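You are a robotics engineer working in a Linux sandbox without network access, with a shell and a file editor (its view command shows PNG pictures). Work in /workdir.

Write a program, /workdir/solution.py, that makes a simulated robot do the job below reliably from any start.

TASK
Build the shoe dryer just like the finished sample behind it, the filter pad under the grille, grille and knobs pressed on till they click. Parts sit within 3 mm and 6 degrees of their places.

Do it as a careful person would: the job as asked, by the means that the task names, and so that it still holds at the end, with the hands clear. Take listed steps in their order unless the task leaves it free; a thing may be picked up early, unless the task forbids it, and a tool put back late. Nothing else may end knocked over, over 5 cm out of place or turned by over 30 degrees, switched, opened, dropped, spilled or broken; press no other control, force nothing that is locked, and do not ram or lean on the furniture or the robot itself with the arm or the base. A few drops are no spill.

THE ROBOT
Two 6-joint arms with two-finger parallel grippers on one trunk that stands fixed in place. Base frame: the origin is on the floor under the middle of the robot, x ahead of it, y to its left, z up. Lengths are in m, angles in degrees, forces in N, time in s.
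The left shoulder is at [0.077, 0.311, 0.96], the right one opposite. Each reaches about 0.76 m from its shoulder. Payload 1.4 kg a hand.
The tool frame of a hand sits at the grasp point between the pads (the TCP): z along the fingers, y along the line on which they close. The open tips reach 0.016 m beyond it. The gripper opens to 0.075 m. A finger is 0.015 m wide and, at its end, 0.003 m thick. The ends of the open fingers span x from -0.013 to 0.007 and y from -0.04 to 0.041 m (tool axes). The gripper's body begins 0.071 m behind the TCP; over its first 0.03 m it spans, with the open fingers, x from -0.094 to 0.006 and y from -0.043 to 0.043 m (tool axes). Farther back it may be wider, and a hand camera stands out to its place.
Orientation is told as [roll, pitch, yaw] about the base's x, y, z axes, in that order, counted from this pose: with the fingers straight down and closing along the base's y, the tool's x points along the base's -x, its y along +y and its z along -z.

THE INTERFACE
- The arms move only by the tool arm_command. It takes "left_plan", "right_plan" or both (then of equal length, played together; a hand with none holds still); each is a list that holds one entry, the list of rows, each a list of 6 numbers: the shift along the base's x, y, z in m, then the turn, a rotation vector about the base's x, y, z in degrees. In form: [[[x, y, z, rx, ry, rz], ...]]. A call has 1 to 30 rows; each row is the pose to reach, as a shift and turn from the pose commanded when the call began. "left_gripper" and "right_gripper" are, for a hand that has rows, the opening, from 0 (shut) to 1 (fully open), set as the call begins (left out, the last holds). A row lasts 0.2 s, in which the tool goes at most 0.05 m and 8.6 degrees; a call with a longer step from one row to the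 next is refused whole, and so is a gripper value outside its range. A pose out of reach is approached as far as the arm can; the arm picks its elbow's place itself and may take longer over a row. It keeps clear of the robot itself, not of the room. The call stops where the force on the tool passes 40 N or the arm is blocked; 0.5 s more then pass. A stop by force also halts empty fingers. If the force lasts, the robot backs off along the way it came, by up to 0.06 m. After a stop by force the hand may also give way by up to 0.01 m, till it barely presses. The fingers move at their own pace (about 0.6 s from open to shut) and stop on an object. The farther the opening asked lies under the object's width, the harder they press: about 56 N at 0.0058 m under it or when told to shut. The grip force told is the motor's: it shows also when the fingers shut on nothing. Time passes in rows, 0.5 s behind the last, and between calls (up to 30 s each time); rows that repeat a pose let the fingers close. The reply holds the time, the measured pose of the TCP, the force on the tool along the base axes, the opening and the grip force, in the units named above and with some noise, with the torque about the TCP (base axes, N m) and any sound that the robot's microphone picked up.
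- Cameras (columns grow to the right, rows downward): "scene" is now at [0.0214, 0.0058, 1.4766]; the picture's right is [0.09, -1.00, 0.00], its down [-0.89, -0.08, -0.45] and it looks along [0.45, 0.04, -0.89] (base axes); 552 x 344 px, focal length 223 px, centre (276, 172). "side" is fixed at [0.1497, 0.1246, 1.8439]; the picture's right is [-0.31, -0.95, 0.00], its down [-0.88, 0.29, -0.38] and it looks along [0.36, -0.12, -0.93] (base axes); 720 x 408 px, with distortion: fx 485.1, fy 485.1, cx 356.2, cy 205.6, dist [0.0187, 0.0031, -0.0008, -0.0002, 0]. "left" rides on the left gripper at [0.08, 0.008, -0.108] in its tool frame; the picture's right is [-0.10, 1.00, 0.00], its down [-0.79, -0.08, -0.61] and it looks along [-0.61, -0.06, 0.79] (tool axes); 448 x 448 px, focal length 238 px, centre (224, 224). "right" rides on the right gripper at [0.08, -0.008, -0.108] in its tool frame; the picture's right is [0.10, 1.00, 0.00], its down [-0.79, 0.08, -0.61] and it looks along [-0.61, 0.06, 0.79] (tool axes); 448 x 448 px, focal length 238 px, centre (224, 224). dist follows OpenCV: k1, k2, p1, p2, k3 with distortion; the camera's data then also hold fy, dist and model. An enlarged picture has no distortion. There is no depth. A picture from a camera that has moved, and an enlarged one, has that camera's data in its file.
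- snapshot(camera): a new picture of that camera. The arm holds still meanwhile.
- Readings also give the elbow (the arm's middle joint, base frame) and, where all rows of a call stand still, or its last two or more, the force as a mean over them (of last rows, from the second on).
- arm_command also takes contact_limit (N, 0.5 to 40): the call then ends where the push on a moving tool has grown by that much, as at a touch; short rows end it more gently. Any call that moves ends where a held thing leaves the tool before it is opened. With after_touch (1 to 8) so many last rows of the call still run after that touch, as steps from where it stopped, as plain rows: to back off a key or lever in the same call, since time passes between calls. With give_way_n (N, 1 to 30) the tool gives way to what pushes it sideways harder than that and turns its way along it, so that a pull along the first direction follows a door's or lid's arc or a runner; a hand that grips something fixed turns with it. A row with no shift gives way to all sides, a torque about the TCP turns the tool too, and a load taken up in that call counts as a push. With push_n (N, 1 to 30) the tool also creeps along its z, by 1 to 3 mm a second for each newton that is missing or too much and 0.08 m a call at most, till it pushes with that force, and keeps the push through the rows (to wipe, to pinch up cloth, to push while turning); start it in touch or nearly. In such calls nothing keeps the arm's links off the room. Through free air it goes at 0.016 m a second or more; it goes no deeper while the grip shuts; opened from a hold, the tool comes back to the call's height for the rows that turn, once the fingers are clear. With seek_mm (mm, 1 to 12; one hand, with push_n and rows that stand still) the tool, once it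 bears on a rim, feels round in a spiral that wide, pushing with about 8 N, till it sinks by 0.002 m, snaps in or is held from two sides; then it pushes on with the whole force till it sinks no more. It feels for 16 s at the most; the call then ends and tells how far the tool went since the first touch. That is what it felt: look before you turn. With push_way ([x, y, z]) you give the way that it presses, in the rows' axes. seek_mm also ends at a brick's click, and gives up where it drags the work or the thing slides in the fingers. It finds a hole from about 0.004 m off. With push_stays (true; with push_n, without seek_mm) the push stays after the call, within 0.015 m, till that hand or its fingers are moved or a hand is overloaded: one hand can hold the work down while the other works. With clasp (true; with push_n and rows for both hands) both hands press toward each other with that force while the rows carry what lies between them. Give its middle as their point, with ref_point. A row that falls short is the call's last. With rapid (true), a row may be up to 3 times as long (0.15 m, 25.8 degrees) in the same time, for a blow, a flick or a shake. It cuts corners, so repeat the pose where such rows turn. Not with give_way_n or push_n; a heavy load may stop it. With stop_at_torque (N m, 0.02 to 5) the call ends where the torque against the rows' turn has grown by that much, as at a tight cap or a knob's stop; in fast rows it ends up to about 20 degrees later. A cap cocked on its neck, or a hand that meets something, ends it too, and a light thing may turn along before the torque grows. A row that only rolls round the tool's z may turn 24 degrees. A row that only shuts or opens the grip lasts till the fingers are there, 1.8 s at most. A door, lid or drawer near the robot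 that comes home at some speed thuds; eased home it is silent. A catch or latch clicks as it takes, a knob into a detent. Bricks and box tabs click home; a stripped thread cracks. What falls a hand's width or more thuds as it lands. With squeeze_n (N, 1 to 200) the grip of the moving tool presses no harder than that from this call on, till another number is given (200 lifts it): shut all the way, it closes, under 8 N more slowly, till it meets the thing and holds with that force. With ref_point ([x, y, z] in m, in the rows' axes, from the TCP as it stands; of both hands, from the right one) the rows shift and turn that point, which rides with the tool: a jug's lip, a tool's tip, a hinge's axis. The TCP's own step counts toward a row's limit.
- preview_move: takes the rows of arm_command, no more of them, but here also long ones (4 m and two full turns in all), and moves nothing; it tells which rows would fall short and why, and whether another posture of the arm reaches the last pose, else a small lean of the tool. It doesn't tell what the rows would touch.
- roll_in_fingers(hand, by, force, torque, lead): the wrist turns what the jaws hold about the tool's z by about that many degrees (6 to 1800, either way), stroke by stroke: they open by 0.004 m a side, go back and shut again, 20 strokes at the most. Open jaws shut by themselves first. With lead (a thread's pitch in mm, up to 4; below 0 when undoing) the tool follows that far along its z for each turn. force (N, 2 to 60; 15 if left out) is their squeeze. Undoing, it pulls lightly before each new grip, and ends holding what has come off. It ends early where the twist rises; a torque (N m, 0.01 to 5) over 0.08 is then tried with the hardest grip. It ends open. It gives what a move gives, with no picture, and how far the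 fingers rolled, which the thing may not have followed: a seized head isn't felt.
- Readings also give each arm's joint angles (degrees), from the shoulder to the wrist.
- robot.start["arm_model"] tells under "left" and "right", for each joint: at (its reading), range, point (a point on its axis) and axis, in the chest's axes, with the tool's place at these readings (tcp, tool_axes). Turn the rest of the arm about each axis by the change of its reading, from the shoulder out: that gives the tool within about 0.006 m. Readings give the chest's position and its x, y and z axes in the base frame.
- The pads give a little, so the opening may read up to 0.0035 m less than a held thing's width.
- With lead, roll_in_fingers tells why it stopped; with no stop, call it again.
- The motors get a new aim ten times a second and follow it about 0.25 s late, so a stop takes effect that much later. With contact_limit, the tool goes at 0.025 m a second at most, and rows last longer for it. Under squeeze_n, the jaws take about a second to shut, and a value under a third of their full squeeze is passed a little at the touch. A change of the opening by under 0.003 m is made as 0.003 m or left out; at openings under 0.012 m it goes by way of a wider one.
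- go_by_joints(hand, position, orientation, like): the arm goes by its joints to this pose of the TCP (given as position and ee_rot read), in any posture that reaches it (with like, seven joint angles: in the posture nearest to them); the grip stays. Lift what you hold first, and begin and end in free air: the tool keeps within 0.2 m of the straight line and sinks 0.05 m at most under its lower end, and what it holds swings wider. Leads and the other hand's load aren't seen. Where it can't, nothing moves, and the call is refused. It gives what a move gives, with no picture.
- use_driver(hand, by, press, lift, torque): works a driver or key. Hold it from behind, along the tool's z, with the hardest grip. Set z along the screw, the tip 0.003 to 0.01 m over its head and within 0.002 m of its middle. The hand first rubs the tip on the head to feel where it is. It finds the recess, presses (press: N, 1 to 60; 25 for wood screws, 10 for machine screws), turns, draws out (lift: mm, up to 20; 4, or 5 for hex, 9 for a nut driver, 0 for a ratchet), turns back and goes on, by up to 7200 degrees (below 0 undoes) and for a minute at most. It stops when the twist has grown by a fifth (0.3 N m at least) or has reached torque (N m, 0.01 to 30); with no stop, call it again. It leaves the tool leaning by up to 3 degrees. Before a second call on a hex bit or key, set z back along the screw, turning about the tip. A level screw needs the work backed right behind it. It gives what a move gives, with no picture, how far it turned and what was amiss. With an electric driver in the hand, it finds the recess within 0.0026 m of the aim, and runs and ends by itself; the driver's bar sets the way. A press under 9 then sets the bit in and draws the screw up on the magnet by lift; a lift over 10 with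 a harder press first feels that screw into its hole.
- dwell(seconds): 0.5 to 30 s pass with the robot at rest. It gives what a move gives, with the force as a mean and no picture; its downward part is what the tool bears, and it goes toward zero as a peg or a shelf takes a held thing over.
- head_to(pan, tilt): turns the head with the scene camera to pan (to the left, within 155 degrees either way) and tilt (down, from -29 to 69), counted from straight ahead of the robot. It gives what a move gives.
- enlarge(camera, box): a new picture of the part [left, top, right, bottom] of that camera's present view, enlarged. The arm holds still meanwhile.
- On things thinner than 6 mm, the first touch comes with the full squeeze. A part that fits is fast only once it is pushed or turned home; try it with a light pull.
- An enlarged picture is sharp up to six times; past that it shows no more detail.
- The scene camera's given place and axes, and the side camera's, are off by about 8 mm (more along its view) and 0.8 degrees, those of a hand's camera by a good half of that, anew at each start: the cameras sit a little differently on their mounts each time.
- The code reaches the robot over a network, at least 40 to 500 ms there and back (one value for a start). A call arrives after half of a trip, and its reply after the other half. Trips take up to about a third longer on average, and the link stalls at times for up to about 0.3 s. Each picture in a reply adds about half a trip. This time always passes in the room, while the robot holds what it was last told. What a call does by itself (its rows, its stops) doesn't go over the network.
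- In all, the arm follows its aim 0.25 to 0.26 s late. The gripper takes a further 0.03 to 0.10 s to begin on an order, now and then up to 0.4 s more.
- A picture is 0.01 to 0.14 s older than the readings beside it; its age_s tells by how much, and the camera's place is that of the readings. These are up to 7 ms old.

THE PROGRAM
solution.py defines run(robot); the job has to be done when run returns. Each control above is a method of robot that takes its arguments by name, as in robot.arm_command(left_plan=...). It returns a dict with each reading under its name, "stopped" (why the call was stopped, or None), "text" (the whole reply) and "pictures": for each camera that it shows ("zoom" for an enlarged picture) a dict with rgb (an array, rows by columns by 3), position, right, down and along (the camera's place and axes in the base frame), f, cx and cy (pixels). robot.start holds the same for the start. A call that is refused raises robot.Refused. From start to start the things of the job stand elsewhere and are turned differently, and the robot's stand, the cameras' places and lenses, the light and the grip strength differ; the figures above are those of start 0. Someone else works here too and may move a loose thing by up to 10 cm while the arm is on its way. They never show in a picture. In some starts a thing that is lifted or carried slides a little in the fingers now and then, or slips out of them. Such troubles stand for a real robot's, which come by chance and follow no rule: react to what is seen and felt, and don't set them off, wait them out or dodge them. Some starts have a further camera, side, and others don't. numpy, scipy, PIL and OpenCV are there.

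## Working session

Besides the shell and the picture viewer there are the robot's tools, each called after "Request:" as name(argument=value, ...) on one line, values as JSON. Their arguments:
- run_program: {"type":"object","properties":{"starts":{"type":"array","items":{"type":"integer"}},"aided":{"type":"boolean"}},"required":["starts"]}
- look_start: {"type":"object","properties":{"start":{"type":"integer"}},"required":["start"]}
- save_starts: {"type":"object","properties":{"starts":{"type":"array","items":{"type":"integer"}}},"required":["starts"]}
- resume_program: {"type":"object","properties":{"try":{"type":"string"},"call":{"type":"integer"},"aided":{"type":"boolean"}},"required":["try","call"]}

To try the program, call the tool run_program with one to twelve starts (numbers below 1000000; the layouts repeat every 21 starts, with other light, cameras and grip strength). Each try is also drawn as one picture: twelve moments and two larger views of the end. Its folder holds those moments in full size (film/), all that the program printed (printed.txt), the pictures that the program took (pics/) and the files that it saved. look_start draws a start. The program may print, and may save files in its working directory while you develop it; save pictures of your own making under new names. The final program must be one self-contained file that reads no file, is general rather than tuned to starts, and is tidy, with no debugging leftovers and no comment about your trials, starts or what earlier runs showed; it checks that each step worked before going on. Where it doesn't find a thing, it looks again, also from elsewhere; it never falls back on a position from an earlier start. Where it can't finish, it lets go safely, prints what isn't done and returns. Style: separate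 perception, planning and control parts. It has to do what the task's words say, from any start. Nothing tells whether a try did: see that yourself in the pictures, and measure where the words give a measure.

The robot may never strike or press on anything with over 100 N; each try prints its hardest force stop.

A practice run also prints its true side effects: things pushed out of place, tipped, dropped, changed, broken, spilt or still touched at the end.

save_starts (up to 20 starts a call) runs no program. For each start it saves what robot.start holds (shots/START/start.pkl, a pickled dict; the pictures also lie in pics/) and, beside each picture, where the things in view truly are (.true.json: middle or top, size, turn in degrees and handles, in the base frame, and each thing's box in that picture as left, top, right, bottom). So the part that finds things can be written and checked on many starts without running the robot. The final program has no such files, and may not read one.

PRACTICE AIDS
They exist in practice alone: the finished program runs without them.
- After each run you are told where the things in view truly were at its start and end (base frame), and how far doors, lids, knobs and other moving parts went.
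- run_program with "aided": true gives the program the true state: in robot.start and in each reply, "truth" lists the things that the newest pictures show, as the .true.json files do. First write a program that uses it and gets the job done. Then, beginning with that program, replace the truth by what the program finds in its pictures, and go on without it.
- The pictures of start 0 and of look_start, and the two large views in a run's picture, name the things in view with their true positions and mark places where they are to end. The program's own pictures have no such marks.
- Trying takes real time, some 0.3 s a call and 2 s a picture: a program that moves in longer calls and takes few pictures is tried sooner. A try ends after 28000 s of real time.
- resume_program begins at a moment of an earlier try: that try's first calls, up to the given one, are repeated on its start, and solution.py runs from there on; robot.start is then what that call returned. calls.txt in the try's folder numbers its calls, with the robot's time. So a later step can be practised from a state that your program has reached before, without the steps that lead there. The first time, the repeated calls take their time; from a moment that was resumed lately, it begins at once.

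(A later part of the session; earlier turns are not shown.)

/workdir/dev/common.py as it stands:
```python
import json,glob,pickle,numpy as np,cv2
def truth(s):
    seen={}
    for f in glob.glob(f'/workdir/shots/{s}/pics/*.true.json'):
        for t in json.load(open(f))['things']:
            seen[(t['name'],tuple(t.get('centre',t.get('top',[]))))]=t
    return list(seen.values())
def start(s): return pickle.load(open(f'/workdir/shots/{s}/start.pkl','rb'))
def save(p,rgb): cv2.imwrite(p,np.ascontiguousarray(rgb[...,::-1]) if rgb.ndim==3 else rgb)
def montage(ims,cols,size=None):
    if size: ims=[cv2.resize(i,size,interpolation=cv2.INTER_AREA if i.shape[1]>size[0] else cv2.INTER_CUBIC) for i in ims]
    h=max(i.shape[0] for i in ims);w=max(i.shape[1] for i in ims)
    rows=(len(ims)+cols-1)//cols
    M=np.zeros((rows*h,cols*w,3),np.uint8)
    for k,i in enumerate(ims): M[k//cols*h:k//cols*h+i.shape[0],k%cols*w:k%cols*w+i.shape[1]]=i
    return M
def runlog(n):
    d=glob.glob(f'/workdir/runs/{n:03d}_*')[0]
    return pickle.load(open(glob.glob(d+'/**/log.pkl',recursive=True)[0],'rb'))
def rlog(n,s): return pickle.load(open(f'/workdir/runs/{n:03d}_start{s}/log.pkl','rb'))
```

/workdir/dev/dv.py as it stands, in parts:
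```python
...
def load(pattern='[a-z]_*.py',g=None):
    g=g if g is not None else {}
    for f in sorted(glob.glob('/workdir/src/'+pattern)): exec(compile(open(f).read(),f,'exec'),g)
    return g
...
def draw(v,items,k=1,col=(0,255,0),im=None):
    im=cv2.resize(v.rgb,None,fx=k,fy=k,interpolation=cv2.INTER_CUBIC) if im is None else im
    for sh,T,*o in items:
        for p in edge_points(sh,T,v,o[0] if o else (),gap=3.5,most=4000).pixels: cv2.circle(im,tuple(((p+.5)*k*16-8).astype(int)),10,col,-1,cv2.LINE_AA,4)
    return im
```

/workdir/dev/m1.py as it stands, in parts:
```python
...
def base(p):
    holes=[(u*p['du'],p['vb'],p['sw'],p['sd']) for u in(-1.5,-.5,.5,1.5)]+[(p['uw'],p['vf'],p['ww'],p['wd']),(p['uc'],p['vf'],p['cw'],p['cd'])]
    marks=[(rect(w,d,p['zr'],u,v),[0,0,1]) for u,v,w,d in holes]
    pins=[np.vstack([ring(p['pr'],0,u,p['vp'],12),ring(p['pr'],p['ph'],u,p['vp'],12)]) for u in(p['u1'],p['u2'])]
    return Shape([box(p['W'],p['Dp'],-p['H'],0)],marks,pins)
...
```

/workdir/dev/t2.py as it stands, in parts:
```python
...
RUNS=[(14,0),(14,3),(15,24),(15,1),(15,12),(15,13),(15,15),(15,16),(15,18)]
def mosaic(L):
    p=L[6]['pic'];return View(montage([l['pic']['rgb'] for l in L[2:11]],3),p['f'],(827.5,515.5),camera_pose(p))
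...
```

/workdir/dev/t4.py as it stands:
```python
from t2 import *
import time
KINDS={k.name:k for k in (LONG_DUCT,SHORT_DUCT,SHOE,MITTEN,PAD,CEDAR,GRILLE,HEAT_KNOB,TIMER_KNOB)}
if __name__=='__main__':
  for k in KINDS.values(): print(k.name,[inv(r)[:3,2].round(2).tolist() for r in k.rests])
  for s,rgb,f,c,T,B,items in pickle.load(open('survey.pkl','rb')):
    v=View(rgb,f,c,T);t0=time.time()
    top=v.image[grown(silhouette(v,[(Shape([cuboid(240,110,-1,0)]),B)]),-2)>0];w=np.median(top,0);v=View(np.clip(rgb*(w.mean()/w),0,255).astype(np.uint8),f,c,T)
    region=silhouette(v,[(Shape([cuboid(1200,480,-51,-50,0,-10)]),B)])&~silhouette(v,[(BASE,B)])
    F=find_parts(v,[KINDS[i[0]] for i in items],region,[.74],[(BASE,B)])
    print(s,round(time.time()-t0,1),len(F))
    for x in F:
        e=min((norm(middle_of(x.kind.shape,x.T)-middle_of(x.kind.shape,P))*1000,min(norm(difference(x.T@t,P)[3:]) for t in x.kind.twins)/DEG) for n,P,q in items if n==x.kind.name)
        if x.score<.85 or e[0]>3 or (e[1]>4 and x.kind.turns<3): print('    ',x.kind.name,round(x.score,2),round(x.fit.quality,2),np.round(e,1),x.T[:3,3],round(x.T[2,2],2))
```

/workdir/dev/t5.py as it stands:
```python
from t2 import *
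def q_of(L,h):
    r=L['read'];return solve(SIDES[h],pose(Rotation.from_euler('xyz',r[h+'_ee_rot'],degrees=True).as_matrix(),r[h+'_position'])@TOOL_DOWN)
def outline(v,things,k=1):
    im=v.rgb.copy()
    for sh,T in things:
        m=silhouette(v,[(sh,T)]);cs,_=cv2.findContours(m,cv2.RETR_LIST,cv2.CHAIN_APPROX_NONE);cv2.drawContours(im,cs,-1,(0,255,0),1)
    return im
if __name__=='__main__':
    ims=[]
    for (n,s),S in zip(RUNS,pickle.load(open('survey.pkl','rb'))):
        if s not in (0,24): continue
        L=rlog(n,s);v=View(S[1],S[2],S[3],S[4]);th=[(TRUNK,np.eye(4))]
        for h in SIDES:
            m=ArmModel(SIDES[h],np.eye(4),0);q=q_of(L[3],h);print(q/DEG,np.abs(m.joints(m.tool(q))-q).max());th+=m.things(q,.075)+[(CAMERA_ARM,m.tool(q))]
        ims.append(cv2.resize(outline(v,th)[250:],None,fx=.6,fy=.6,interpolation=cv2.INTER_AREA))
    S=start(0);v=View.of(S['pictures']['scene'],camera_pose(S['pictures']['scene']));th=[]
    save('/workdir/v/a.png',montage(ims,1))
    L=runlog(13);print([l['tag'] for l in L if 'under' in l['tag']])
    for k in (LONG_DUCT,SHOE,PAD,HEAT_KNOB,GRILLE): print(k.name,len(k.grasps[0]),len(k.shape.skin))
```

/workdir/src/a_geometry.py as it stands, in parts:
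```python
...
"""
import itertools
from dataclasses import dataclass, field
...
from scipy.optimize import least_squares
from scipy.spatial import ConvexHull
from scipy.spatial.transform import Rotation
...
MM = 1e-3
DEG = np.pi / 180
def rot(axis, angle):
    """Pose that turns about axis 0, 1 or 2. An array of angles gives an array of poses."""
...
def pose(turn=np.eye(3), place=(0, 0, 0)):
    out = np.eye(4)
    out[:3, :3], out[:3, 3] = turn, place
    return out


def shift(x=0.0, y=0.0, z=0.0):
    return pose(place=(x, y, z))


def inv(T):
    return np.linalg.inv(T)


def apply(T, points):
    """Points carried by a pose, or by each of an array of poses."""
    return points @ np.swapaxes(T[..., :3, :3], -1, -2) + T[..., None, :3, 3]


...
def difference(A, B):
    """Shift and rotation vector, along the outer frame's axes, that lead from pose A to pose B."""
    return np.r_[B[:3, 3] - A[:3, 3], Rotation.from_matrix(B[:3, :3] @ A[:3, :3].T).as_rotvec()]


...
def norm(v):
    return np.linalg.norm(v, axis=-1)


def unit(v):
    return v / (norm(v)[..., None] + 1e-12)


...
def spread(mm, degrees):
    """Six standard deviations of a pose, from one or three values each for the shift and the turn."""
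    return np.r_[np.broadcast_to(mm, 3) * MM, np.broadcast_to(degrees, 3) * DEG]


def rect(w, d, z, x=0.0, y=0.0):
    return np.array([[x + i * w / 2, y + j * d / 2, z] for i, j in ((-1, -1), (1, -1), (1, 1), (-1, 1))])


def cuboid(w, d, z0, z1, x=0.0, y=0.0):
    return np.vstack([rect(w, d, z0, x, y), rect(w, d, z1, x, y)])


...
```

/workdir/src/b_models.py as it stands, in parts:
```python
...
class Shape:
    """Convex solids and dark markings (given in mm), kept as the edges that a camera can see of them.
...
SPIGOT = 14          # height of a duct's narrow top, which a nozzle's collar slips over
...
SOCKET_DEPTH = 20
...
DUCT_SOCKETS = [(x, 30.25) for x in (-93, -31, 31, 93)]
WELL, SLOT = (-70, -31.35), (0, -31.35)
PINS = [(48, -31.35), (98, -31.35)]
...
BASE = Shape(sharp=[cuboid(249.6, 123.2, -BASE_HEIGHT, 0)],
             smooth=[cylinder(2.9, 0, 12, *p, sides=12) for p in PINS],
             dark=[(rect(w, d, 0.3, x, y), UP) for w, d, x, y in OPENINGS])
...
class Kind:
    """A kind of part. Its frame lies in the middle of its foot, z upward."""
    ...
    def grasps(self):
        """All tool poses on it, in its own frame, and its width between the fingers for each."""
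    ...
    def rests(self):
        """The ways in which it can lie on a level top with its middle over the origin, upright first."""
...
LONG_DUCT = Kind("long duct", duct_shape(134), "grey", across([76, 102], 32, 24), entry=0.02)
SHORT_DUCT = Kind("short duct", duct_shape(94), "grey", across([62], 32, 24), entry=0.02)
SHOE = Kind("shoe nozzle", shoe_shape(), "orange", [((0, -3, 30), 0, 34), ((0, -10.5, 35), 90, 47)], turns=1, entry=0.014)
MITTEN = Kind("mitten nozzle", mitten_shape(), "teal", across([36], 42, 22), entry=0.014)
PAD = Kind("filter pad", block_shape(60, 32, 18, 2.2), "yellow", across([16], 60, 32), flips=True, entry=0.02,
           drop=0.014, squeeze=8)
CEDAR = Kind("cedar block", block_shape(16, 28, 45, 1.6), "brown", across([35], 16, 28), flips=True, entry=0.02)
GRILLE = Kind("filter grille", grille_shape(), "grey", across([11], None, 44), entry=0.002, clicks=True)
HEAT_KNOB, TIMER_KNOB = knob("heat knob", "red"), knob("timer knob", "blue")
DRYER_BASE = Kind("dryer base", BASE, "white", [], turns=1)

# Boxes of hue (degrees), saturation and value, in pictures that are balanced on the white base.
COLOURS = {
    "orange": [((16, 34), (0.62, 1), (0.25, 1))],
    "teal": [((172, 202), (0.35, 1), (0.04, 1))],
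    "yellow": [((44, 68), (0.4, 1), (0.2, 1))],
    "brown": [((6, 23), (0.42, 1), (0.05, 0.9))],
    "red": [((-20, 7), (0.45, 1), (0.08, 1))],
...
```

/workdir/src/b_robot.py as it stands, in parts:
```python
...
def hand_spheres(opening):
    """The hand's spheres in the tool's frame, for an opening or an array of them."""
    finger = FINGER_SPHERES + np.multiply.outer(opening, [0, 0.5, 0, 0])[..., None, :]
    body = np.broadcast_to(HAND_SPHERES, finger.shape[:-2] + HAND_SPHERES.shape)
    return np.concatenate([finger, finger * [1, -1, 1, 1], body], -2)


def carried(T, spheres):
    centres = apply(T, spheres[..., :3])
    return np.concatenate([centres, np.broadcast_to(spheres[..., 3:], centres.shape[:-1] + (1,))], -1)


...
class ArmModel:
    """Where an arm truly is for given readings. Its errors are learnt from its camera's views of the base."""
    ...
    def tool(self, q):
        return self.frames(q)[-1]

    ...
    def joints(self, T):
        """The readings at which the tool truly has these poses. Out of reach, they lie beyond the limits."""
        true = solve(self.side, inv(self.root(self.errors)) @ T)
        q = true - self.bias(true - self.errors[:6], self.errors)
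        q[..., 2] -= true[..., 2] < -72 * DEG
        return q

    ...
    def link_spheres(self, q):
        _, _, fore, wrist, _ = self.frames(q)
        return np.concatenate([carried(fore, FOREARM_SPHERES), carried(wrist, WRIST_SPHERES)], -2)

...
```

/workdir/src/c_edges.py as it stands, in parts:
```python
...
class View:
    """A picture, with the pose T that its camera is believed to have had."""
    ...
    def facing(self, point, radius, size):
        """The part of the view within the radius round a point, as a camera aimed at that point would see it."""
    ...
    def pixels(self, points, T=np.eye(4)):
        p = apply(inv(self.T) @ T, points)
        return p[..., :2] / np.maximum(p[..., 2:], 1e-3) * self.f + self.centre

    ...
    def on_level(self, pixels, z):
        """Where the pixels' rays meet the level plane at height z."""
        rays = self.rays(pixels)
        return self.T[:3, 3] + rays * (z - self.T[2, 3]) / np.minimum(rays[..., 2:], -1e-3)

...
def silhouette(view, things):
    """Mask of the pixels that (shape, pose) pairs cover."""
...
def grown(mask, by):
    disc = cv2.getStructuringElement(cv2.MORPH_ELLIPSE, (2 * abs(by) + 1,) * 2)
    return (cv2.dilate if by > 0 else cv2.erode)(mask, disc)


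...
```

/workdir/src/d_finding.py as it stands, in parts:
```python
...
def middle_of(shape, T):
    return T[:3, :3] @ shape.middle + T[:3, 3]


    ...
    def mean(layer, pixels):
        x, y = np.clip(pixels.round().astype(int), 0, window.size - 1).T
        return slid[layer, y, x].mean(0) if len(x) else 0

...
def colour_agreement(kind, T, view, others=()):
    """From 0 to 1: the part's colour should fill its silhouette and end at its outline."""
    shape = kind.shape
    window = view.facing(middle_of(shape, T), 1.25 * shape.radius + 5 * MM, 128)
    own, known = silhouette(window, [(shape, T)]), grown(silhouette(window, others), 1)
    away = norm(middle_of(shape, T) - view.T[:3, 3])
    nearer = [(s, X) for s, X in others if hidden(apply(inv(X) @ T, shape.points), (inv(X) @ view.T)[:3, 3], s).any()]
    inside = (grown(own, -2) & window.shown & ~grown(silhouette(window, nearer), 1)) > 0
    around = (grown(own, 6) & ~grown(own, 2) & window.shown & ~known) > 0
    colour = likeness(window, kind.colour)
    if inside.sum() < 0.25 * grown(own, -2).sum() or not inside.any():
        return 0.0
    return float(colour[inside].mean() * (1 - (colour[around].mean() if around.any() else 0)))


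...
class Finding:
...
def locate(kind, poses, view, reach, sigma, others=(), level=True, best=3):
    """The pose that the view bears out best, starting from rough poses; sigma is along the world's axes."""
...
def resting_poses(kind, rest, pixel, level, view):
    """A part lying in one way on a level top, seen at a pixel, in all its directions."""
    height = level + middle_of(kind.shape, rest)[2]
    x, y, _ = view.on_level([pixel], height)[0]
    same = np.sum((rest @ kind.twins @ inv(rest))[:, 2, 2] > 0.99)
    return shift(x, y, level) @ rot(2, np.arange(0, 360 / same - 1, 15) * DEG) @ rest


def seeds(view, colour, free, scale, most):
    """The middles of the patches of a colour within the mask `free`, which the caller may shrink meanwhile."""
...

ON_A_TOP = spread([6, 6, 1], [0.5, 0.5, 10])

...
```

View /workdir/v/a.png

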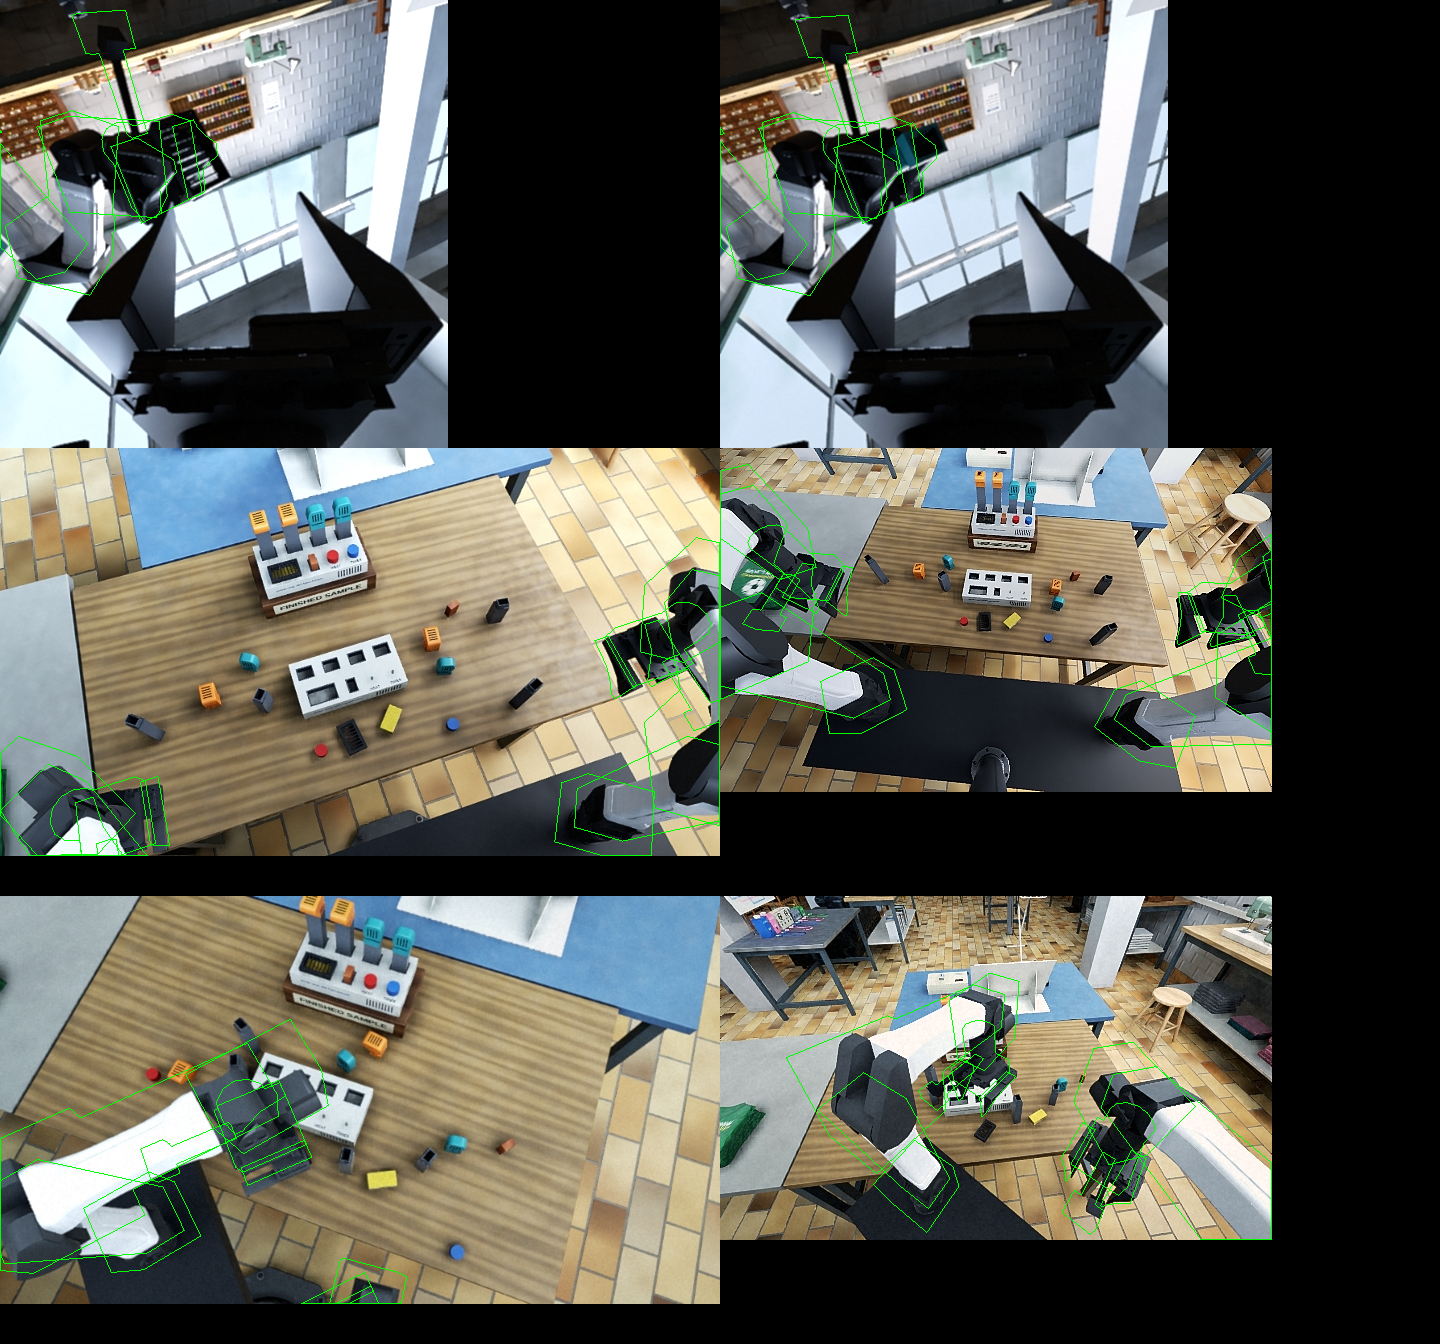

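```bash
cd /workdir && cat > src/b_scene.py <<'E'
@dataclass(eq=False)
class Part:
    kind: Kind
    T: np.ndarray
    misses: int = 0   # how often it has escaped the fingers or failed to go home


@dataclass(eq=False)
class Seat:
    kind: Kind
    place: np.ndarray      # in the base's frame
    under: "Seat" = None   # the seat that has to be filled first
    part: Part = None

    @property
    def ready(self):
        return self.part is None and (self.under is None or self.under.part is not None)


TABLE = Shape(sharp=[cuboid(3000, 3000, -BASE_HEIGHT - 100, -BASE_HEIGHT)])
PLINTH = Shape(sharp=[cuboid(282, 156, -BASE_HEIGHT - 45, -BASE_HEIGHT)])


@dataclass
class Scene:
    """What is known of the table."""
    base: np.ndarray
    sample: list = field(default_factory=list)   # (shape, pose) pairs
    seats: list = field(default_factory=list)
    parts: list = field(default_factory=list)    # all that are not in a hand
    spots: list = field(default_factory=list)    # places on the table that are known to bear a part

    @property
    def level(self):
        return self.base[2, 3] - BASE_HEIGHT * MM

    @property
    def loose(self):
        return [part for part in self.parts if all(seat.part is not part for seat in self.seats)]

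    @property
    def open_seats(self):
        return [seat for seat in self.seats if seat.part is None]

    def missing(self):
        """The kinds of the parts that are needed and whose whereabouts aren't known."""
        return list((Counter(seat.kind for seat in self.seats) - Counter(part.kind for part in self.parts)).elements())

    def things(self, without=()):
        parts = [(part.kind.shape, part.T) for part in self.parts if part not in without]
        return [(BASE, self.base), *parts, *self.sample]


E
sed -i 's/^import itertools$/import itertools\nfrom collections import Counter/; s/^from scipy.spatial import ConvexHull$/from scipy.sparse.csgraph import dijkstra\nfrom scipy.spatial import ConvexHull/' src/a_geometry.py
cat > src/g_planning.py <<'E'
# ======================================================================================================
# Planning
# ======================================================================================================

PICK_GAP, RELEASE_GAP = 0.010, 0.004   # between each open finger and the part
LIFT = 0.03                            # height over the rim or the table from which a part is lowered
TIGHT, ROOMY = 0.005, 0.016            # clearances that are just enough, and comfortable
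MOVE_COST = 1.0


class Obstacles:
    """Boxes round (shape, pose, trust) triples. A well known thing may be approached closer by its trust."""

    def __init__(self, things):
        self.boxes = [(T @ shift(*(solid.min(0) + solid.max(0)) / 2), np.ptp(solid, axis=0) / 2, trust)
                      for shape, T, trust in things for solid in shape.solids]

    @classmethod
    def of(cls, scene, without=(), more=()):
        loose = scene.loose
        parts = [(part.kind.shape, part.T, 0 if part in loose else 0.003) for part in scene.parts if part not in without]
        rough = [(shape, T, -0.01) for shape, T in [*scene.sample, (TRUNK, np.eye(4)), *more]]
        return cls([(TABLE, scene.base, 0.004), (BASE, scene.base, 0.004), *parts, *rough])

    def gaps(self, spheres, far=0.06):
        """Clearance from each box (columns) of each set of spheres (rows), up to `far`."""
        middles = spheres[..., :3].mean(1)
        extents = (norm(spheres[..., :3] - middles[:, None]) + spheres[..., 3]).max(1)
        gaps = np.full((len(spheres), len(self.boxes)), far)
        for k, (T, half, trust) in enumerate(self.boxes):
            into = inv(T)
            near = np.flatnonzero(norm(np.maximum(abs(apply(into, middles)) - half, 0)) < extents + far)
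            beyond = abs(apply(into, spheres[near, :, :3].reshape(-1, 3))) - half
            distance = norm(np.maximum(beyond, 0)) + np.minimum(beyond.max(1), 0)
            gaps[near, k] = np.minimum((distance.reshape(spheres[near].shape[:2]) - spheres[near, :, 3]).min(1) + trust, far)
        return gaps


def opening_for(width, gap):
    return np.minimum(width + 2 * gap, FULL_OPENING)


def backed_off(kind, T, tool, share=1.0):
    """The tool, withdrawn from a part at T until the fingers are well clear of it."""
    way = unit(np.array(UP) - tool[..., :3, 2])
    corners = apply(T, kind.shape.skin) - (tool @ shift(z=PINCH))[..., None, :3, 3]
    length = (corners * way[..., None, :]).sum(-1).max(-1) + 0.03
    out = tool.copy()
    out[..., :3, 3] += share * way * length[..., None]
    return out


def grasp_costs(kind, places, grasps, widths, models, obstacles, seating):
    """How awkward it is for each arm to take or leave a part with each grasp: an array (place, arm, grasp)."""
    costs = np.full((len(places), len(models), len(grasps)), np.inf)
    tools = (shift(z=kind.drop * seating) @ places)[:, None] @ grasps
    p, g = np.nonzero((tools[..., 2, 2] < -np.cos(76 * DEG)) & (abs(tools[..., 2, 1]) < 0.35))
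    lift = LIFT + (kind.entry - kind.drop) * seating
    press = 0.05 if kind.clicks and seating else 0.01
    keys = np.stack([tools[p, g], shift(z=lift) @ tools[p, g], backed_off(kind, places[p], tools[p, g]),
                     shift(z=-press) @ tools[p, g]])
    slack = np.array([model.slack(model.joints(keys)).min(0) for model in models])
    keep = slack.max(0) > 2 * DEG
    p, g, keys, slack = p[keep], g[keep], keys[:, keep], slack[:, keep]

    hand = hand_spheres(opening_for(widths[g], RELEASE_GAP if seating else PICK_GAP))
    poses = [keys[0], keys[1], keys[2], backed_off(kind, places[p], keys[0], 0.5)]
    gaps = np.min([obstacles.gaps(carried(T, hand), ROOMY) for T in poses], axis=0)
    palm = carried(grasps[g], hand_spheres(widths[g] + 0.03))
    gaps = np.c_[gaps, Obstacles([(kind.shape, np.eye(4), 0.003)]).gaps(palm, ROOMY)]
    crowding = ((1 - gaps / ROOMY) ** 2).sum(1) * 1.5
    tilt = np.arccos(-keys[0, :, 2, 2].clip(-1, 1))
    for k, model in enumerate(models):
        fits = np.flatnonzero((slack[k] > 2 * DEG) & (gaps.min(1, initial=1) > TIGHT))
        fits = fits[obstacles.gaps(model.link_spheres(model.joints(keys[0, fits])), ROOMY).min(1) > 2 * TIGHT]
        strain = np.maximum(1 - slack[k, fits] / (18 * DEG), 0) ** 2
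        costs[p[fits], k, g[fits]] = crowding[fits] + 0.8 * strain + (0.5 if seating else 0.2) * (tilt[fits] / (55 * DEG)) ** 3
    return costs


def table_spots(scene):
    """Places on the table among those of the loose parts, since nothing else is known of the table's extent."""
    feet = apply(inv(scene.base), np.array([middle_of(part.kind.shape, part.T) for part in scene.parts]))
    hull = ConvexHull(np.vstack([feet[:, :2], rect(0.5, 0.3, 0)[:, :2]])).equations
    grid = np.mgrid[-0.6:0.6:0.02, -0.3:0.3:0.02].reshape(2, -1).T
    grid = grid[(grid @ hull[:, :2].T + hull[:, 2]).max(1) < 0.005]
    return apply(scene.base, np.c_[grid, np.full(len(grid), -BASE_HEIGHT * MM)])


def stages(scene, part, rests, avoid=None, most=20):
    """Poses at free spots of the table where a part can be left for the time being."""
    spots = scene.spots if avoid is None else scene.spots[norm((scene.spots - avoid)[:, :2]) > 0.17]
    heights = shift(z=np.float64(0)) + np.array([shift(z=z) - np.eye(4) for z in (0.02, 0.07, 0.12)])
    room = Obstacles.of(scene, [part]).gaps(carried(heights, np.c_[spots, np.zeros(len(spots))]).swapaxes(0, 1), 0.12)
    room = room[:, 1:].min(1) - norm(part.kind.shape.high - part.kind.shape.middle) * 0.7
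    chosen = []
    while len(chosen) < most and room.max(initial=0) > 0.025:
        chosen.append(spots[room.argmax()])
        room[norm(spots - chosen[-1]) < 0.07] = 0
    turns = rot(2, np.arange(0, 360 / min(part.kind.turns, 2), 15 if part.kind.turns < 3 else 180) * DEG)
    return np.array([shift(*spot) @ turn @ rest for spot in chosen for turn in turns for rest in rests]).reshape(-1, 4, 4)


@dataclass
class Move:
    """One arm takes a part and leaves it at `place`, which is in its seat or, without one, on the table."""
    cost: float
    part: Part = None
    arm: int = 0
    grasp: np.ndarray = None
    width: float = 0.0
    place: np.ndarray = None
    seat: Seat = None


def first_move(scene, models, part, seat, ignoring=(), avoid=None):
    """The first move of the cheapest series that takes a part to a seat or, without one, away from `avoid`."""
    kind, (grasps, widths) = part.kind, part.kind.grasps
    obstacles = Obstacles.of(scene, [part, *ignoring])
    start = grasp_costs(kind, part.T[None], grasps, widths, models, obstacles, False)[0] + MOVE_COST
    upright = (part.T @ kind.twins)[:, 2, 2].max() > 0.9
    if seat:
        places = scene.base @ seat.place @ kind.twins
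        to_go = grasp_costs(kind, places, grasps, widths, models, obstacles, True)
    else:
        places, to_go = np.empty((0, 4, 4)), np.empty((0,) + start.shape)
    seated = len(places)
    if not np.isfinite(start).any() or (seat and not np.isfinite(to_go).any()):
        return Move(np.inf)
    if (start + to_go).min(initial=np.inf) > start.min() + to_go.min(initial=0) + MOVE_COST:
        halts = stages(scene, part, kind.rests[:1] if upright else kind.rests, avoid, 20 if upright else 8)
        halting = grasp_costs(kind, halts, grasps, widths, models, obstacles, False)
        onward = halting
        if seat:
            onward = np.full_like(halting, np.inf)
            for _ in range(3):
                held = np.concatenate([to_go, onward]).min(0)
                onward = halting + MOVE_COST + (halting + held).min((1, 2), keepdims=True)
        places, to_go = np.concatenate([places, halts]), np.concatenate([to_go, onward])
    total = start + to_go
    if not np.isfinite(total).any():
        return Move(np.inf)
    p, arm, g = np.unravel_index(total.argmin(), total.shape)
    return Move(total.min(), part, arm, grasps[g], widths[g], places[p], seat if p < seated else None)


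def next_move(scene, models):
    """The next move: seats are filled in their order, as far as the parts are known and can be got at."""
    jobs = [(seat, [part for part in scene.loose if part.kind is seat.kind]) for seat in scene.seats if seat.ready]
    for seat, parts in jobs:
        moves = [first_move(scene, models, part, seat) for part in parts]
        move = min(moves, key=lambda move: move.cost, default=Move(np.inf))
        if move.part:
            return move
    for seat, parts in jobs:
        for part in parts:
            for spot in (part.T[:3, 3], (scene.base @ seat.place)[:3, 3]):
                near = [other for other in scene.loose if other is not part and norm(other.T[:3, 3] - spot) < 0.17]
                if near and first_move(scene, models, part, seat, ignoring=near).part:
                    for other in sorted(near, key=lambda other: norm(other.T[:3, 3] - spot)):
                        move = first_move(scene, models, other, None, avoid=spot)
                        if move.part:
                            return move
    return None


def parked(model, outward=75):
    return np.array([np.clip(model.ahead / DEG + model.side * outward, -140, 140), -5, 0, 75, 0, 0]) * DEG


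def way_length(model, a, b):
    tools = model.tool(np.linspace(a, b, 5))
    return norm(np.diff(tools[..., :3, 3], axis=0)).sum(0) + 0.1 * abs(a - b).max(-1)


def route(model, start, goal, body, obstacles, margins=(0.03, 0.018, 0.009, 0.002)):
    """Joint angles to pass through from start to goal. `body` is spheres in the tool's frame."""
    ends = np.array([start, goal])
    raised = [shift(z=up) @ model.tool(ends) @ shift(z=-back) for up in (0, 0.04, 0.09, 0.16) for back in (0, 0.05, 0.11)]
    folded = [[q[0], lean * DEG, elbow * DEG, 50 * DEG, q[4] * keep, q[5] * keep]
              for q in ends for lean, elbow in ((0, 0), (25, -35)) for keep in (0, 1)]
    vias = np.vstack([model.joints(np.concatenate(raised[1:])), folded])
    nodes = np.vstack([ends, vias[model.slack(vias) > 0]])

    def clearance(q):
        spheres = np.concatenate([carried(model.tool(q), body), model.link_spheres(q)], -2)
        return obstacles.gaps(spheres).min(1)

    at_ends, tips = clearance(ends), model.tool(ends)[:, :3, 3]
    lengths = way_length(model, *np.broadcast_arrays(nodes[:, None], nodes[None]))
    for margin in margins:
        weights, checked = lengths + 0.02, set()
        while True:
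            _, before = dijkstra(weights, indices=0, return_predecessors=True)
            if before[1] < 0:
                break
            path = [1]
            while path[0] != 0:
                path.insert(0, before[path[0]])
            for a, b in set(zip(path, path[1:])) - checked:
                q = np.linspace(nodes[a], nodes[b], int(lengths[a, b] / 0.008) + 2)
                away = norm(model.tool(q)[:, None, :3, 3] - tips)
                if (clearance(q) < np.minimum(margin, (at_ends - 0.001 + 8 * margin * away).min(1))).any():
                    weights[a, b] = np.inf
                    break
                checked.add((a, b))
            else:
                return nodes[path]
    return None


E
python3 - <<'E'
p='/workdir/src/g_planning.py';s=open(p).read()
s=s.replace("heights = shift(z=np.float64(0)) + np.array([shift(z=z) - np.eye(4) for z in (0.02, 0.07, 0.12)])","heights = np.array([shift(z=z) for z in (0.02, 0.07, 0.12)])")
open(p,'w').write(s)
E
cd dev && cat layouts.py && cat > t7.py <<'E'
from t4 import *
import sys
def std_seats():
    S=lambda k,p,z,u=None:Seat(k,shift(p[0]*MM,p[1]*MM,z*MM),u)
    pad=S(PAD,WELL,-20);d=[S(k,p,-20) for k,p in zip((LONG_DUCT,LONG_DUCT,SHORT_DUCT,SHORT_DUCT),DUCT_SOCKETS)]
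    n=[S(k,p,z,u) for k,p,z,u in zip((SHOE,SHOE,MITTEN,MITTEN),DUCT_SOCKETS,(100,100,60,60),d)]
    return [pad,S(GRILLE,WELL,0,pad),S(HEAT_KNOB,PINS[0],1),S(TIMER_KNOB,PINS[1],1),S(CEDAR,SLOT,-20),d[2],d[3],n[2],n[3],d[0],d[1],n[0],n[1]]
E
```

```text
from common import *
ims=[];sc=[]
col={'cedar block':(150,80,30),'filter grille':(0,0,0),'filter pad':(220,200,0),'heat knob':(255,0,0),'timer knob':(0,0,255),'long duct':(60,60,60),'short duct':(150,150,150),'mitten nozzle':(0,170,170),'shoe nozzle':(255,140,0),'dryer base':(0,160,0)}
for s in range(20):
    im=np.full((260,400,3),255,np.uint8)
    P=lambda x,y:(int(200-y*240),int(240-x*240))
    T=truth(s)
    n=0
    for t in T:
        if t['name'] not in col: continue
        n+=1
        c=t['centre'];a=np.radians(t['yaw']);sx,sy=t['size'][:2]
        pts=[P(c[0]+np.cos(a)*u*sx/2-np.sin(a)*v*sy/2,c[1]+np.sin(a)*u*sx/2+np.cos(a)*v*sy/2) for u,v in((1,1),(1,-1),(-1,-1),(-1,1))]
        cv2.fillPoly(im,[np.array(pts)],col[t['name']])
        if t['tilt']: print(s,t)
    for y in(.3,-.3): cv2.circle(im,P(.06,y),4,(0,0,0),-1); cv2.circle(im,P(.06,y),int(.6*240),(200,200,200),1)
    cv2.putText(im,f'{s} n={n}',(5,15),0,.5,(0,0,0));cv2.rectangle(im,(0,0),(399,259),(0,0,0))
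    ims.append(im)
    st=start(s); sc.append(st['pictures']['scene']['rgb']); print(s,list(st['pictures']),st['pictures']['scene']['rgb'].shape,st['pictures']['scene']['position'],st['pictures']['left']['rgb'].shape, st['pictures'].get('side',{}).get('position'))
save('/workdir/v/layouts.png',montage(ims,4))
save('/workdir/v/scenes.png',montage(sc[:12],3))
```

```bash
cd /workdir && python3 - <<'E'
p='/workdir/src/d_finding.py';s=open(p).read()
s=s.replace("    away = norm(middle_of(shape, T) - view.T[:3, 3])\n","")
a=s.index('ON_A_TOP =')
s=s[:a]+'''def outward_of(view, T, w, d, z, x=0, y=0):
    """Mask of a level rectangle, given in mm in the frame T."""
    corners = apply(T, rect(w, d, z, x, y) * MM)
    outline = np.concatenate([np.linspace(a, b, 20) for a, b in zip(corners, np.roll(corners, 1, axis=0))])
    outline = outline[apply(inv(view.T), outline)[:, 2] > 0.03]
    mask = np.zeros_like(view.shown)
    if len(outline):
        cv2.fillConvexPoly(mask, cv2.convexHull(view.pixels(outline).astype(np.int32)), 1)
    return mask & view.shown


def pixel_scale(view, length, level):
    return max(int(length * view.f / norm(view.on_level([view.size / 2], level)[0] - view.T[:3, 3])), 2)


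ON_A_TOP = spread([6, 6, 1], [0.5, 0.5, 10])
USUAL_HEIGHT = 0.78   # of the base's top on a work bench; the search starts there


def find_base(view, others):
    """The empty base: a white box with six dark openings, with its front toward the robot."""
    best = Finding(DRYER_BASE, None)
    free = outward_of(view, np.eye(4), 2000, 2000, USUAL_HEIGHT / MM) & ~silhouette(view, others)
    for pixel in seeds(view, "white", free, pixel_scale(view, 0.07, USUAL_HEIGHT), 40):
        for level in USUAL_HEIGHT + np.array([0, -0.07, 0.07]):
            x, y, _ = view.on_level([pixel], level)[0]
            if np.hypot(x, y) < 0.95 and best.score < 0.85:
                poses = shift(x, y, level) @ rot(2, np.arctan2(y, x) + np.arange(-138, -40, 8) * DEG)
                finding = locate(DRYER_BASE, poses, view, 0.1, spread(40, [1.5, 1.5, 6]), others, best=2)
                best = max(best, finding, key=lambda f: f.score)
    return best


def read_sample(view, base, others):
    """The seats that the sample shows, in the order to fill them, and its things; None if it isn't seen."""
    sample, level = Finding(DRYER_BASE, None), base[2, 3] + 0.045
    free = outward_of(view, base, 900, 450, 45, y=350) & ~silhouette(view, [*others, (BASE, base)])
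    for pixel in seeds(view, "white", free, pixel_scale(view, 0.04, level), 12):
        poses = pose(base[:3, :3], view.on_level([pixel], level)[0]) @ rot(2, np.array([0, -6, 6]) * DEG)
        finding = locate(SAMPLE_BASE, poses, view, 0.12, spread([30, 30, 8], [0.3, 0.3, 4]), others, best=2)
        sample = max(sample, finding, key=lambda f: f.score)
        if sample.score > 0.75:
            break
    if sample.score < 0.5:
        return None

    def seat(kind, spot, height, under=None, turn=0):
        return Seat(kind, shift(*np.r_[spot, height] * MM) @ rot(2, turn * DEG), under)

    def likelihood(seats):
        return sum(locate(s.kind, [sample.T @ s.place], view, 2 * MM, spread(1.5, 0.5), [*others, (BASE, sample.T)]
                          + [(t.kind.shape, sample.T @ t.place) for t in seats if t is not s], best=1).score for s in seats)

    def columns(spot):
        for duct in (LONG_DUCT, SHORT_DUCT):
            below, height = seat(duct, spot, -SOCKET_DEPTH), duct.shape.high[2] / MM - SOCKET_DEPTH - SPIGOT
            for nozzle, turn in ((MITTEN, 0), (SHOE, 0), (SHOE, 180)):
                yield [below, seat(nozzle, spot, height, below, turn)]

    pad = seat(PAD, WELL, -SOCKET_DEPTH)
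    knobs = max(([seat(kind, pin, 1) for kind, pin in zip(order, PINS)]
                 for order in itertools.permutations((HEAT_KNOB, TIMER_KNOB))), key=likelihood)
    uprights = [max(columns(spot), key=likelihood) for spot in DUCT_SOCKETS]
    seats = [pad, seat(GRILLE, WELL, 0, pad), *knobs, seat(CEDAR, SLOT, -SOCKET_DEPTH)]
    for duct in (SHORT_DUCT, LONG_DUCT):
        seats += [column[k] for k in (0, 1) for column in uprights if column[0].kind is duct]
    return seats, [(PLINTH, sample.T), (BASE, sample.T)] + [(s.kind.shape, sample.T @ s.place) for s in seats]


def find_parts(view, wanted, free, levels, known):
    """Finds parts of the wanted kinds where the mask `free` allows. `known` holds (shape, pose) pairs."""
    found, free = [], free.copy()
    for colour in COLOURS:
        kinds = [kind for kind in dict.fromkeys(wanted) if kind.colour == colour]
        needed, good = sum(kind in kinds for kind in wanted), 0
        for pixel in seeds(view, colour, free, pixel_scale(view, 0.014, levels[0]), 3 * needed + 4 if kinds else 0):
            others = known + [(f.kind.shape, f.T) for f in found]
            best = Finding(None, None)
            for fallen, level in itertools.product((False, True), levels):
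                for kind in kinds if best.score < 0.8 else ():
                    for rest in kind.rests[1:] if fallen else kind.rests[:1]:
                        poses = resting_poses(kind, rest, pixel, level, view)
                        finding = locate(kind, poses, view, kind.shape.radius * 0.8 + 5 * MM, ON_A_TOP, others)
                        finding.score -= 0.08 * fallen + 0.05 * (level != levels[0])
                        best = max(best, finding, key=lambda f: f.score)
            if best.score > 0.58:
                found.append(best)
                free &= ~grown(silhouette(view, [(best.kind.shape, best.T)]), 2)
                good += best.score > 0.78
            if good >= needed:
                break
    found.sort(key=lambda f: -f.score)
    return [f for k, f in enumerate(found) if sum(g.kind is f.kind for g in found[:k]) < wanted.count(f.kind)]


'''
s=s.replace('outward_of','level_mask')
open(p,'w').write(s)
p='/workdir/src/b_models.py';s=open(p).read()
s=s.replace('''DRYER_BASE = Kind("dryer base", BASE, "white", [], turns=1)
''','''DRYER_BASE = Kind("dryer base", BASE, "white", [], turns=1)
SAMPLE_BASE = Kind("sample's base", Shape(sharp=[BASE.solids[0] / MM]), "white", [], turns=1)
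''')
open(p,'w').write(s)
E
cd dev && cat > t8.py <<'E'
from t7 import *
from t5 import q_of
def robot_things(read):
    th=[(TRUNK,np.eye(4))]
    for h in SIDES:
        m=ArmModel(SIDES[h],np.eye(4),0);q=q_of({'read':read},h);th+=m.things(q,.075)+[(CAMERA_ARM,m.tool(q))]
    return th
if __name__=='__main__':
  for (n,s),S in zip(RUNS,pickle.load(open('survey.pkl','rb'))):
    L=rlog(n,s);v=mosaic(L);t0=time.time();R=robot_things(L[3]['read'])
    F=find_base(v,R);t1=time.time();print(s,'base',round(F.score,2),difference(S[5],F.T)/spread(1,1),round(t1-t0,1))
    top=v.image[level_mask(v,F.T,240,110,0)>0];w=np.median(top,0);B=S[5];v=View(np.clip(v.rgb*(w.mean()/w),0,255).astype(np.uint8),v.f,v.centre,S[4])
    seats,sample=read_sample(v,B,R);t2=time.time()
    print('   sample',(inv(B)@sample[0][1])[:3,3]*1000,all(a.kind is b.kind and np.allclose(a.place,b.place) for a,b in zip(seats,std_seats())),round(t2-t1,1),w)
    known=R+sample+[(BASE,B)]
    X=find_parts(v,[x.kind for x in seats],level_mask(v,B,1200,500,-50,0,0)&~grown(silhouette(v,known),2),[.74],known);print('   ',len(X),round(time.time()-t2,1))
    for x in X:
        e=min((norm(middle_of(x.kind.shape,x.T)-middle_of(x.kind.shape,P))*1000,min(norm(difference(x.T@t,P)[3:]) for t in x.kind.twins)/DEG) for n,P,q in S[6] if n==x.kind.name)
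        if x.score<.8 or e[0]>3 or (e[1]>4 and x.kind.turns<3): print('    ',x.kind.name,round(x.score,2),round(x.fit.quality,2),np.round(e,1),x.T[:3,3],round(x.T[2,2],2))
E
python3 t8.py
```

```text
0 base 0.78 [-8.4  13.03  5.01  0.31 -0.31 -0.17] 2.5
   sample [ -6.22 317.42  45.94] False 2.3 [201.85 207.03 211.74]
    12 2.4
     shoe nozzle 0.9 0.95 [0.3 4.2] [0.57 0.35 0.74] 1.0
3 base 0.82 [11.98  3.33  3.15  1.11 -1.07  0.69] 1.5
   sample [  4.22 317.73  49.01] True 2.0 [217.17 221.33 220.04]
    10 4.5
     mitten nozzle 0.78 0.76 [0.1 0.8] [0.65 0.24 0.74] 1.0
24 base 0.71 [ -4.66  -6.67 -14.43  -0.42  -0.21  -0.01] 1.7
   sample [ -4.09 316.94  48.01] True 1.8 [193.64 201.74 202.26]
    12 2.8
     mitten nozzle 0.74 0.7 [0.6 0.6] [0.65 0.24 0.74] 1.0
1 base 0.69 [-6.67 -9.01  0.07 -0.24 -0.11 -0.64] 4.4
   sample [  2.78 317.04  47.36] True 2.0 [193.82 199.96 202.33]
    13 5.0
     shoe nozzle 0.8 0.84 [  1.  179.7] [ 0.41 -0.15  0.74] 1.0
     filter grille 0.8 0.77 [0.2 0.5] [ 0.42 -0.03  0.74] 1.0
     short duct 0.79 0.8 [0.1 1.7] [ 0.57 -0.4   0.74] 1.0
     cedar block 0.79 0.89 [0.1 1.9] [ 0.44 -0.2   0.74] 1.0
     timer knob 0.77 0.78 [0.3 4.1] [ 0.43 -0.33  0.74] 1.0
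     filter pad 0.74 0.74 [0.6 2.9] [ 0.5  -0.35  0.74] 1.0
     mitten nozzle 0.6 0.51 [0.7 4. ] [ 0.51 -0.52  0.74] 1.0
12 base 0.71 [-7.79 13.36  2.71  0.27 -0.35  0.41] 2.9
   sample [ -0.67 318.5   47.7 ] True 1.7 [189.65 192.41 191.85]
    13 2.3
13 base 0.73 [-0.25 -8.22  6.32 -0.47 -0.83 -0.99] 3.4
   sample [  0.05 314.43  49.51] True 2.0 [211.63 216.63 218.14]
    13 2.8
     filter pad 0.77 0.74 [0.  0.4] [ 0.45 -0.33  0.74] 1.0
     mitten nozzle 0.71 0.56 [0.4 0.5] [ 0.45 -0.18  0.74] 1.0
15 base 0.63 [  2.24   5.09 -11.61  -0.07  -0.32   0.31] 2.7
   sample [ -3.55 314.58  48.23] True 1.8 [165.08 189.04 193.03]
    13 3.5
     shoe nozzle 0.78 0.84 [0.1 2.1] [ 0.49 -0.34  0.74] 1.0
     timer knob 0.77 0.8 [0.1 0.1] [ 0.38 -0.33  0.74] 1.0
     mitten nozzle 0.71 0.51 [0.1 1.1] [0.52 0.15 0.74] 1.0
16 base 0.83 [-2.92 -1.75 -8.95 -0.35 -0.19 -0.57] 7.2
   sample [ -0.17 315.14  46.77] False 2.1 [234.33 243.28 245.32]
    12 2.8
     timer knob 0.74 0.93 [0.1 1.2] [ 0.41 -0.47  0.74] 1.0
     mitten nozzle 0.73 0.63 [0.1 0.6] [ 0.54 -0.44  0.74] 1.0
18 base 0.83 [ 1.2   5.7   7.25  0.02 -0.75  0.19] 5.2
   sample [  0.05 313.06  49.45] True 2.0 [218.65 223.42 222.27]
    13 2.3
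     cedar block 0.87 0.88 [0.2 6.9] [ 0.5  -0.56  0.74] 1.0
```

```bash
cd /workdir/dev && cat > t9.py <<'E'
from t8 import *
ims=[]
for (n,s),S in zip(RUNS,pickle.load(open('survey.pkl','rb'))):
    if s not in (0,16,1): continue
    L=rlog(n,s);v=mosaic(L);R=robot_things(L[3]['read']);B=S[5]
    top=v.image[level_mask(View(v.rgb,v.f,v.centre,S[4]),B,240,110,0)>0];w=np.median(top,0);v=View(np.clip(v.rgb*(w.mean()/w),0,255).astype(np.uint8),v.f,v.centre,S[4])
    seats,sample=read_sample(v,B,R)
    print([(x.kind.name,round(x.place[0,0])) for x in seats[5:]])
    w=v.facing(sample[0][1][:3,3]+[0,0,.09],.15,520);ims.append(draw(w,[(a,b,sample) for a,b in sample][:1]+[(a,b,[o for o in sample if o[1] is not b]) for a,b in sample[1:]]))
    sm=[]
    for nme,P,q in S[6]:
        if 'nozzle' in nme:
            k=KINDS[nme];w=v.facing(middle_of(k.shape,P),.04,130);sm+=[w.rgb,draw(w,[(k.shape,P)])]
    ims.append(montage(sm,2,(200,200))[:800].reshape(2,400,400,3).transpose(1,0,2,3).reshape(400,800,3))
save('/workdir/v/a.png',montage(ims,2))
E
python3 t9.py
```

```text
[('short duct', 1), ('mitten nozzle', 1), ('long duct', 1), ('long duct', 1), ('long duct', 1), ('shoe nozzle', -1), ('shoe nozzle', 1), ('mitten nozzle', 1)]
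[('short duct', 1), ('short duct', 1), ('mitten nozzle', 1), ('mitten nozzle', 1), ('long duct', 1), ('long duct', 1), ('shoe nozzle', 1), ('shoe nozzle', 1)]
[('short duct', 1), ('mitten nozzle', 1), ('long duct', 1), ('long duct', 1), ('long duct', 1), ('shoe nozzle', 1), ('shoe nozzle', 1), ('mitten nozzle', 1)]
```

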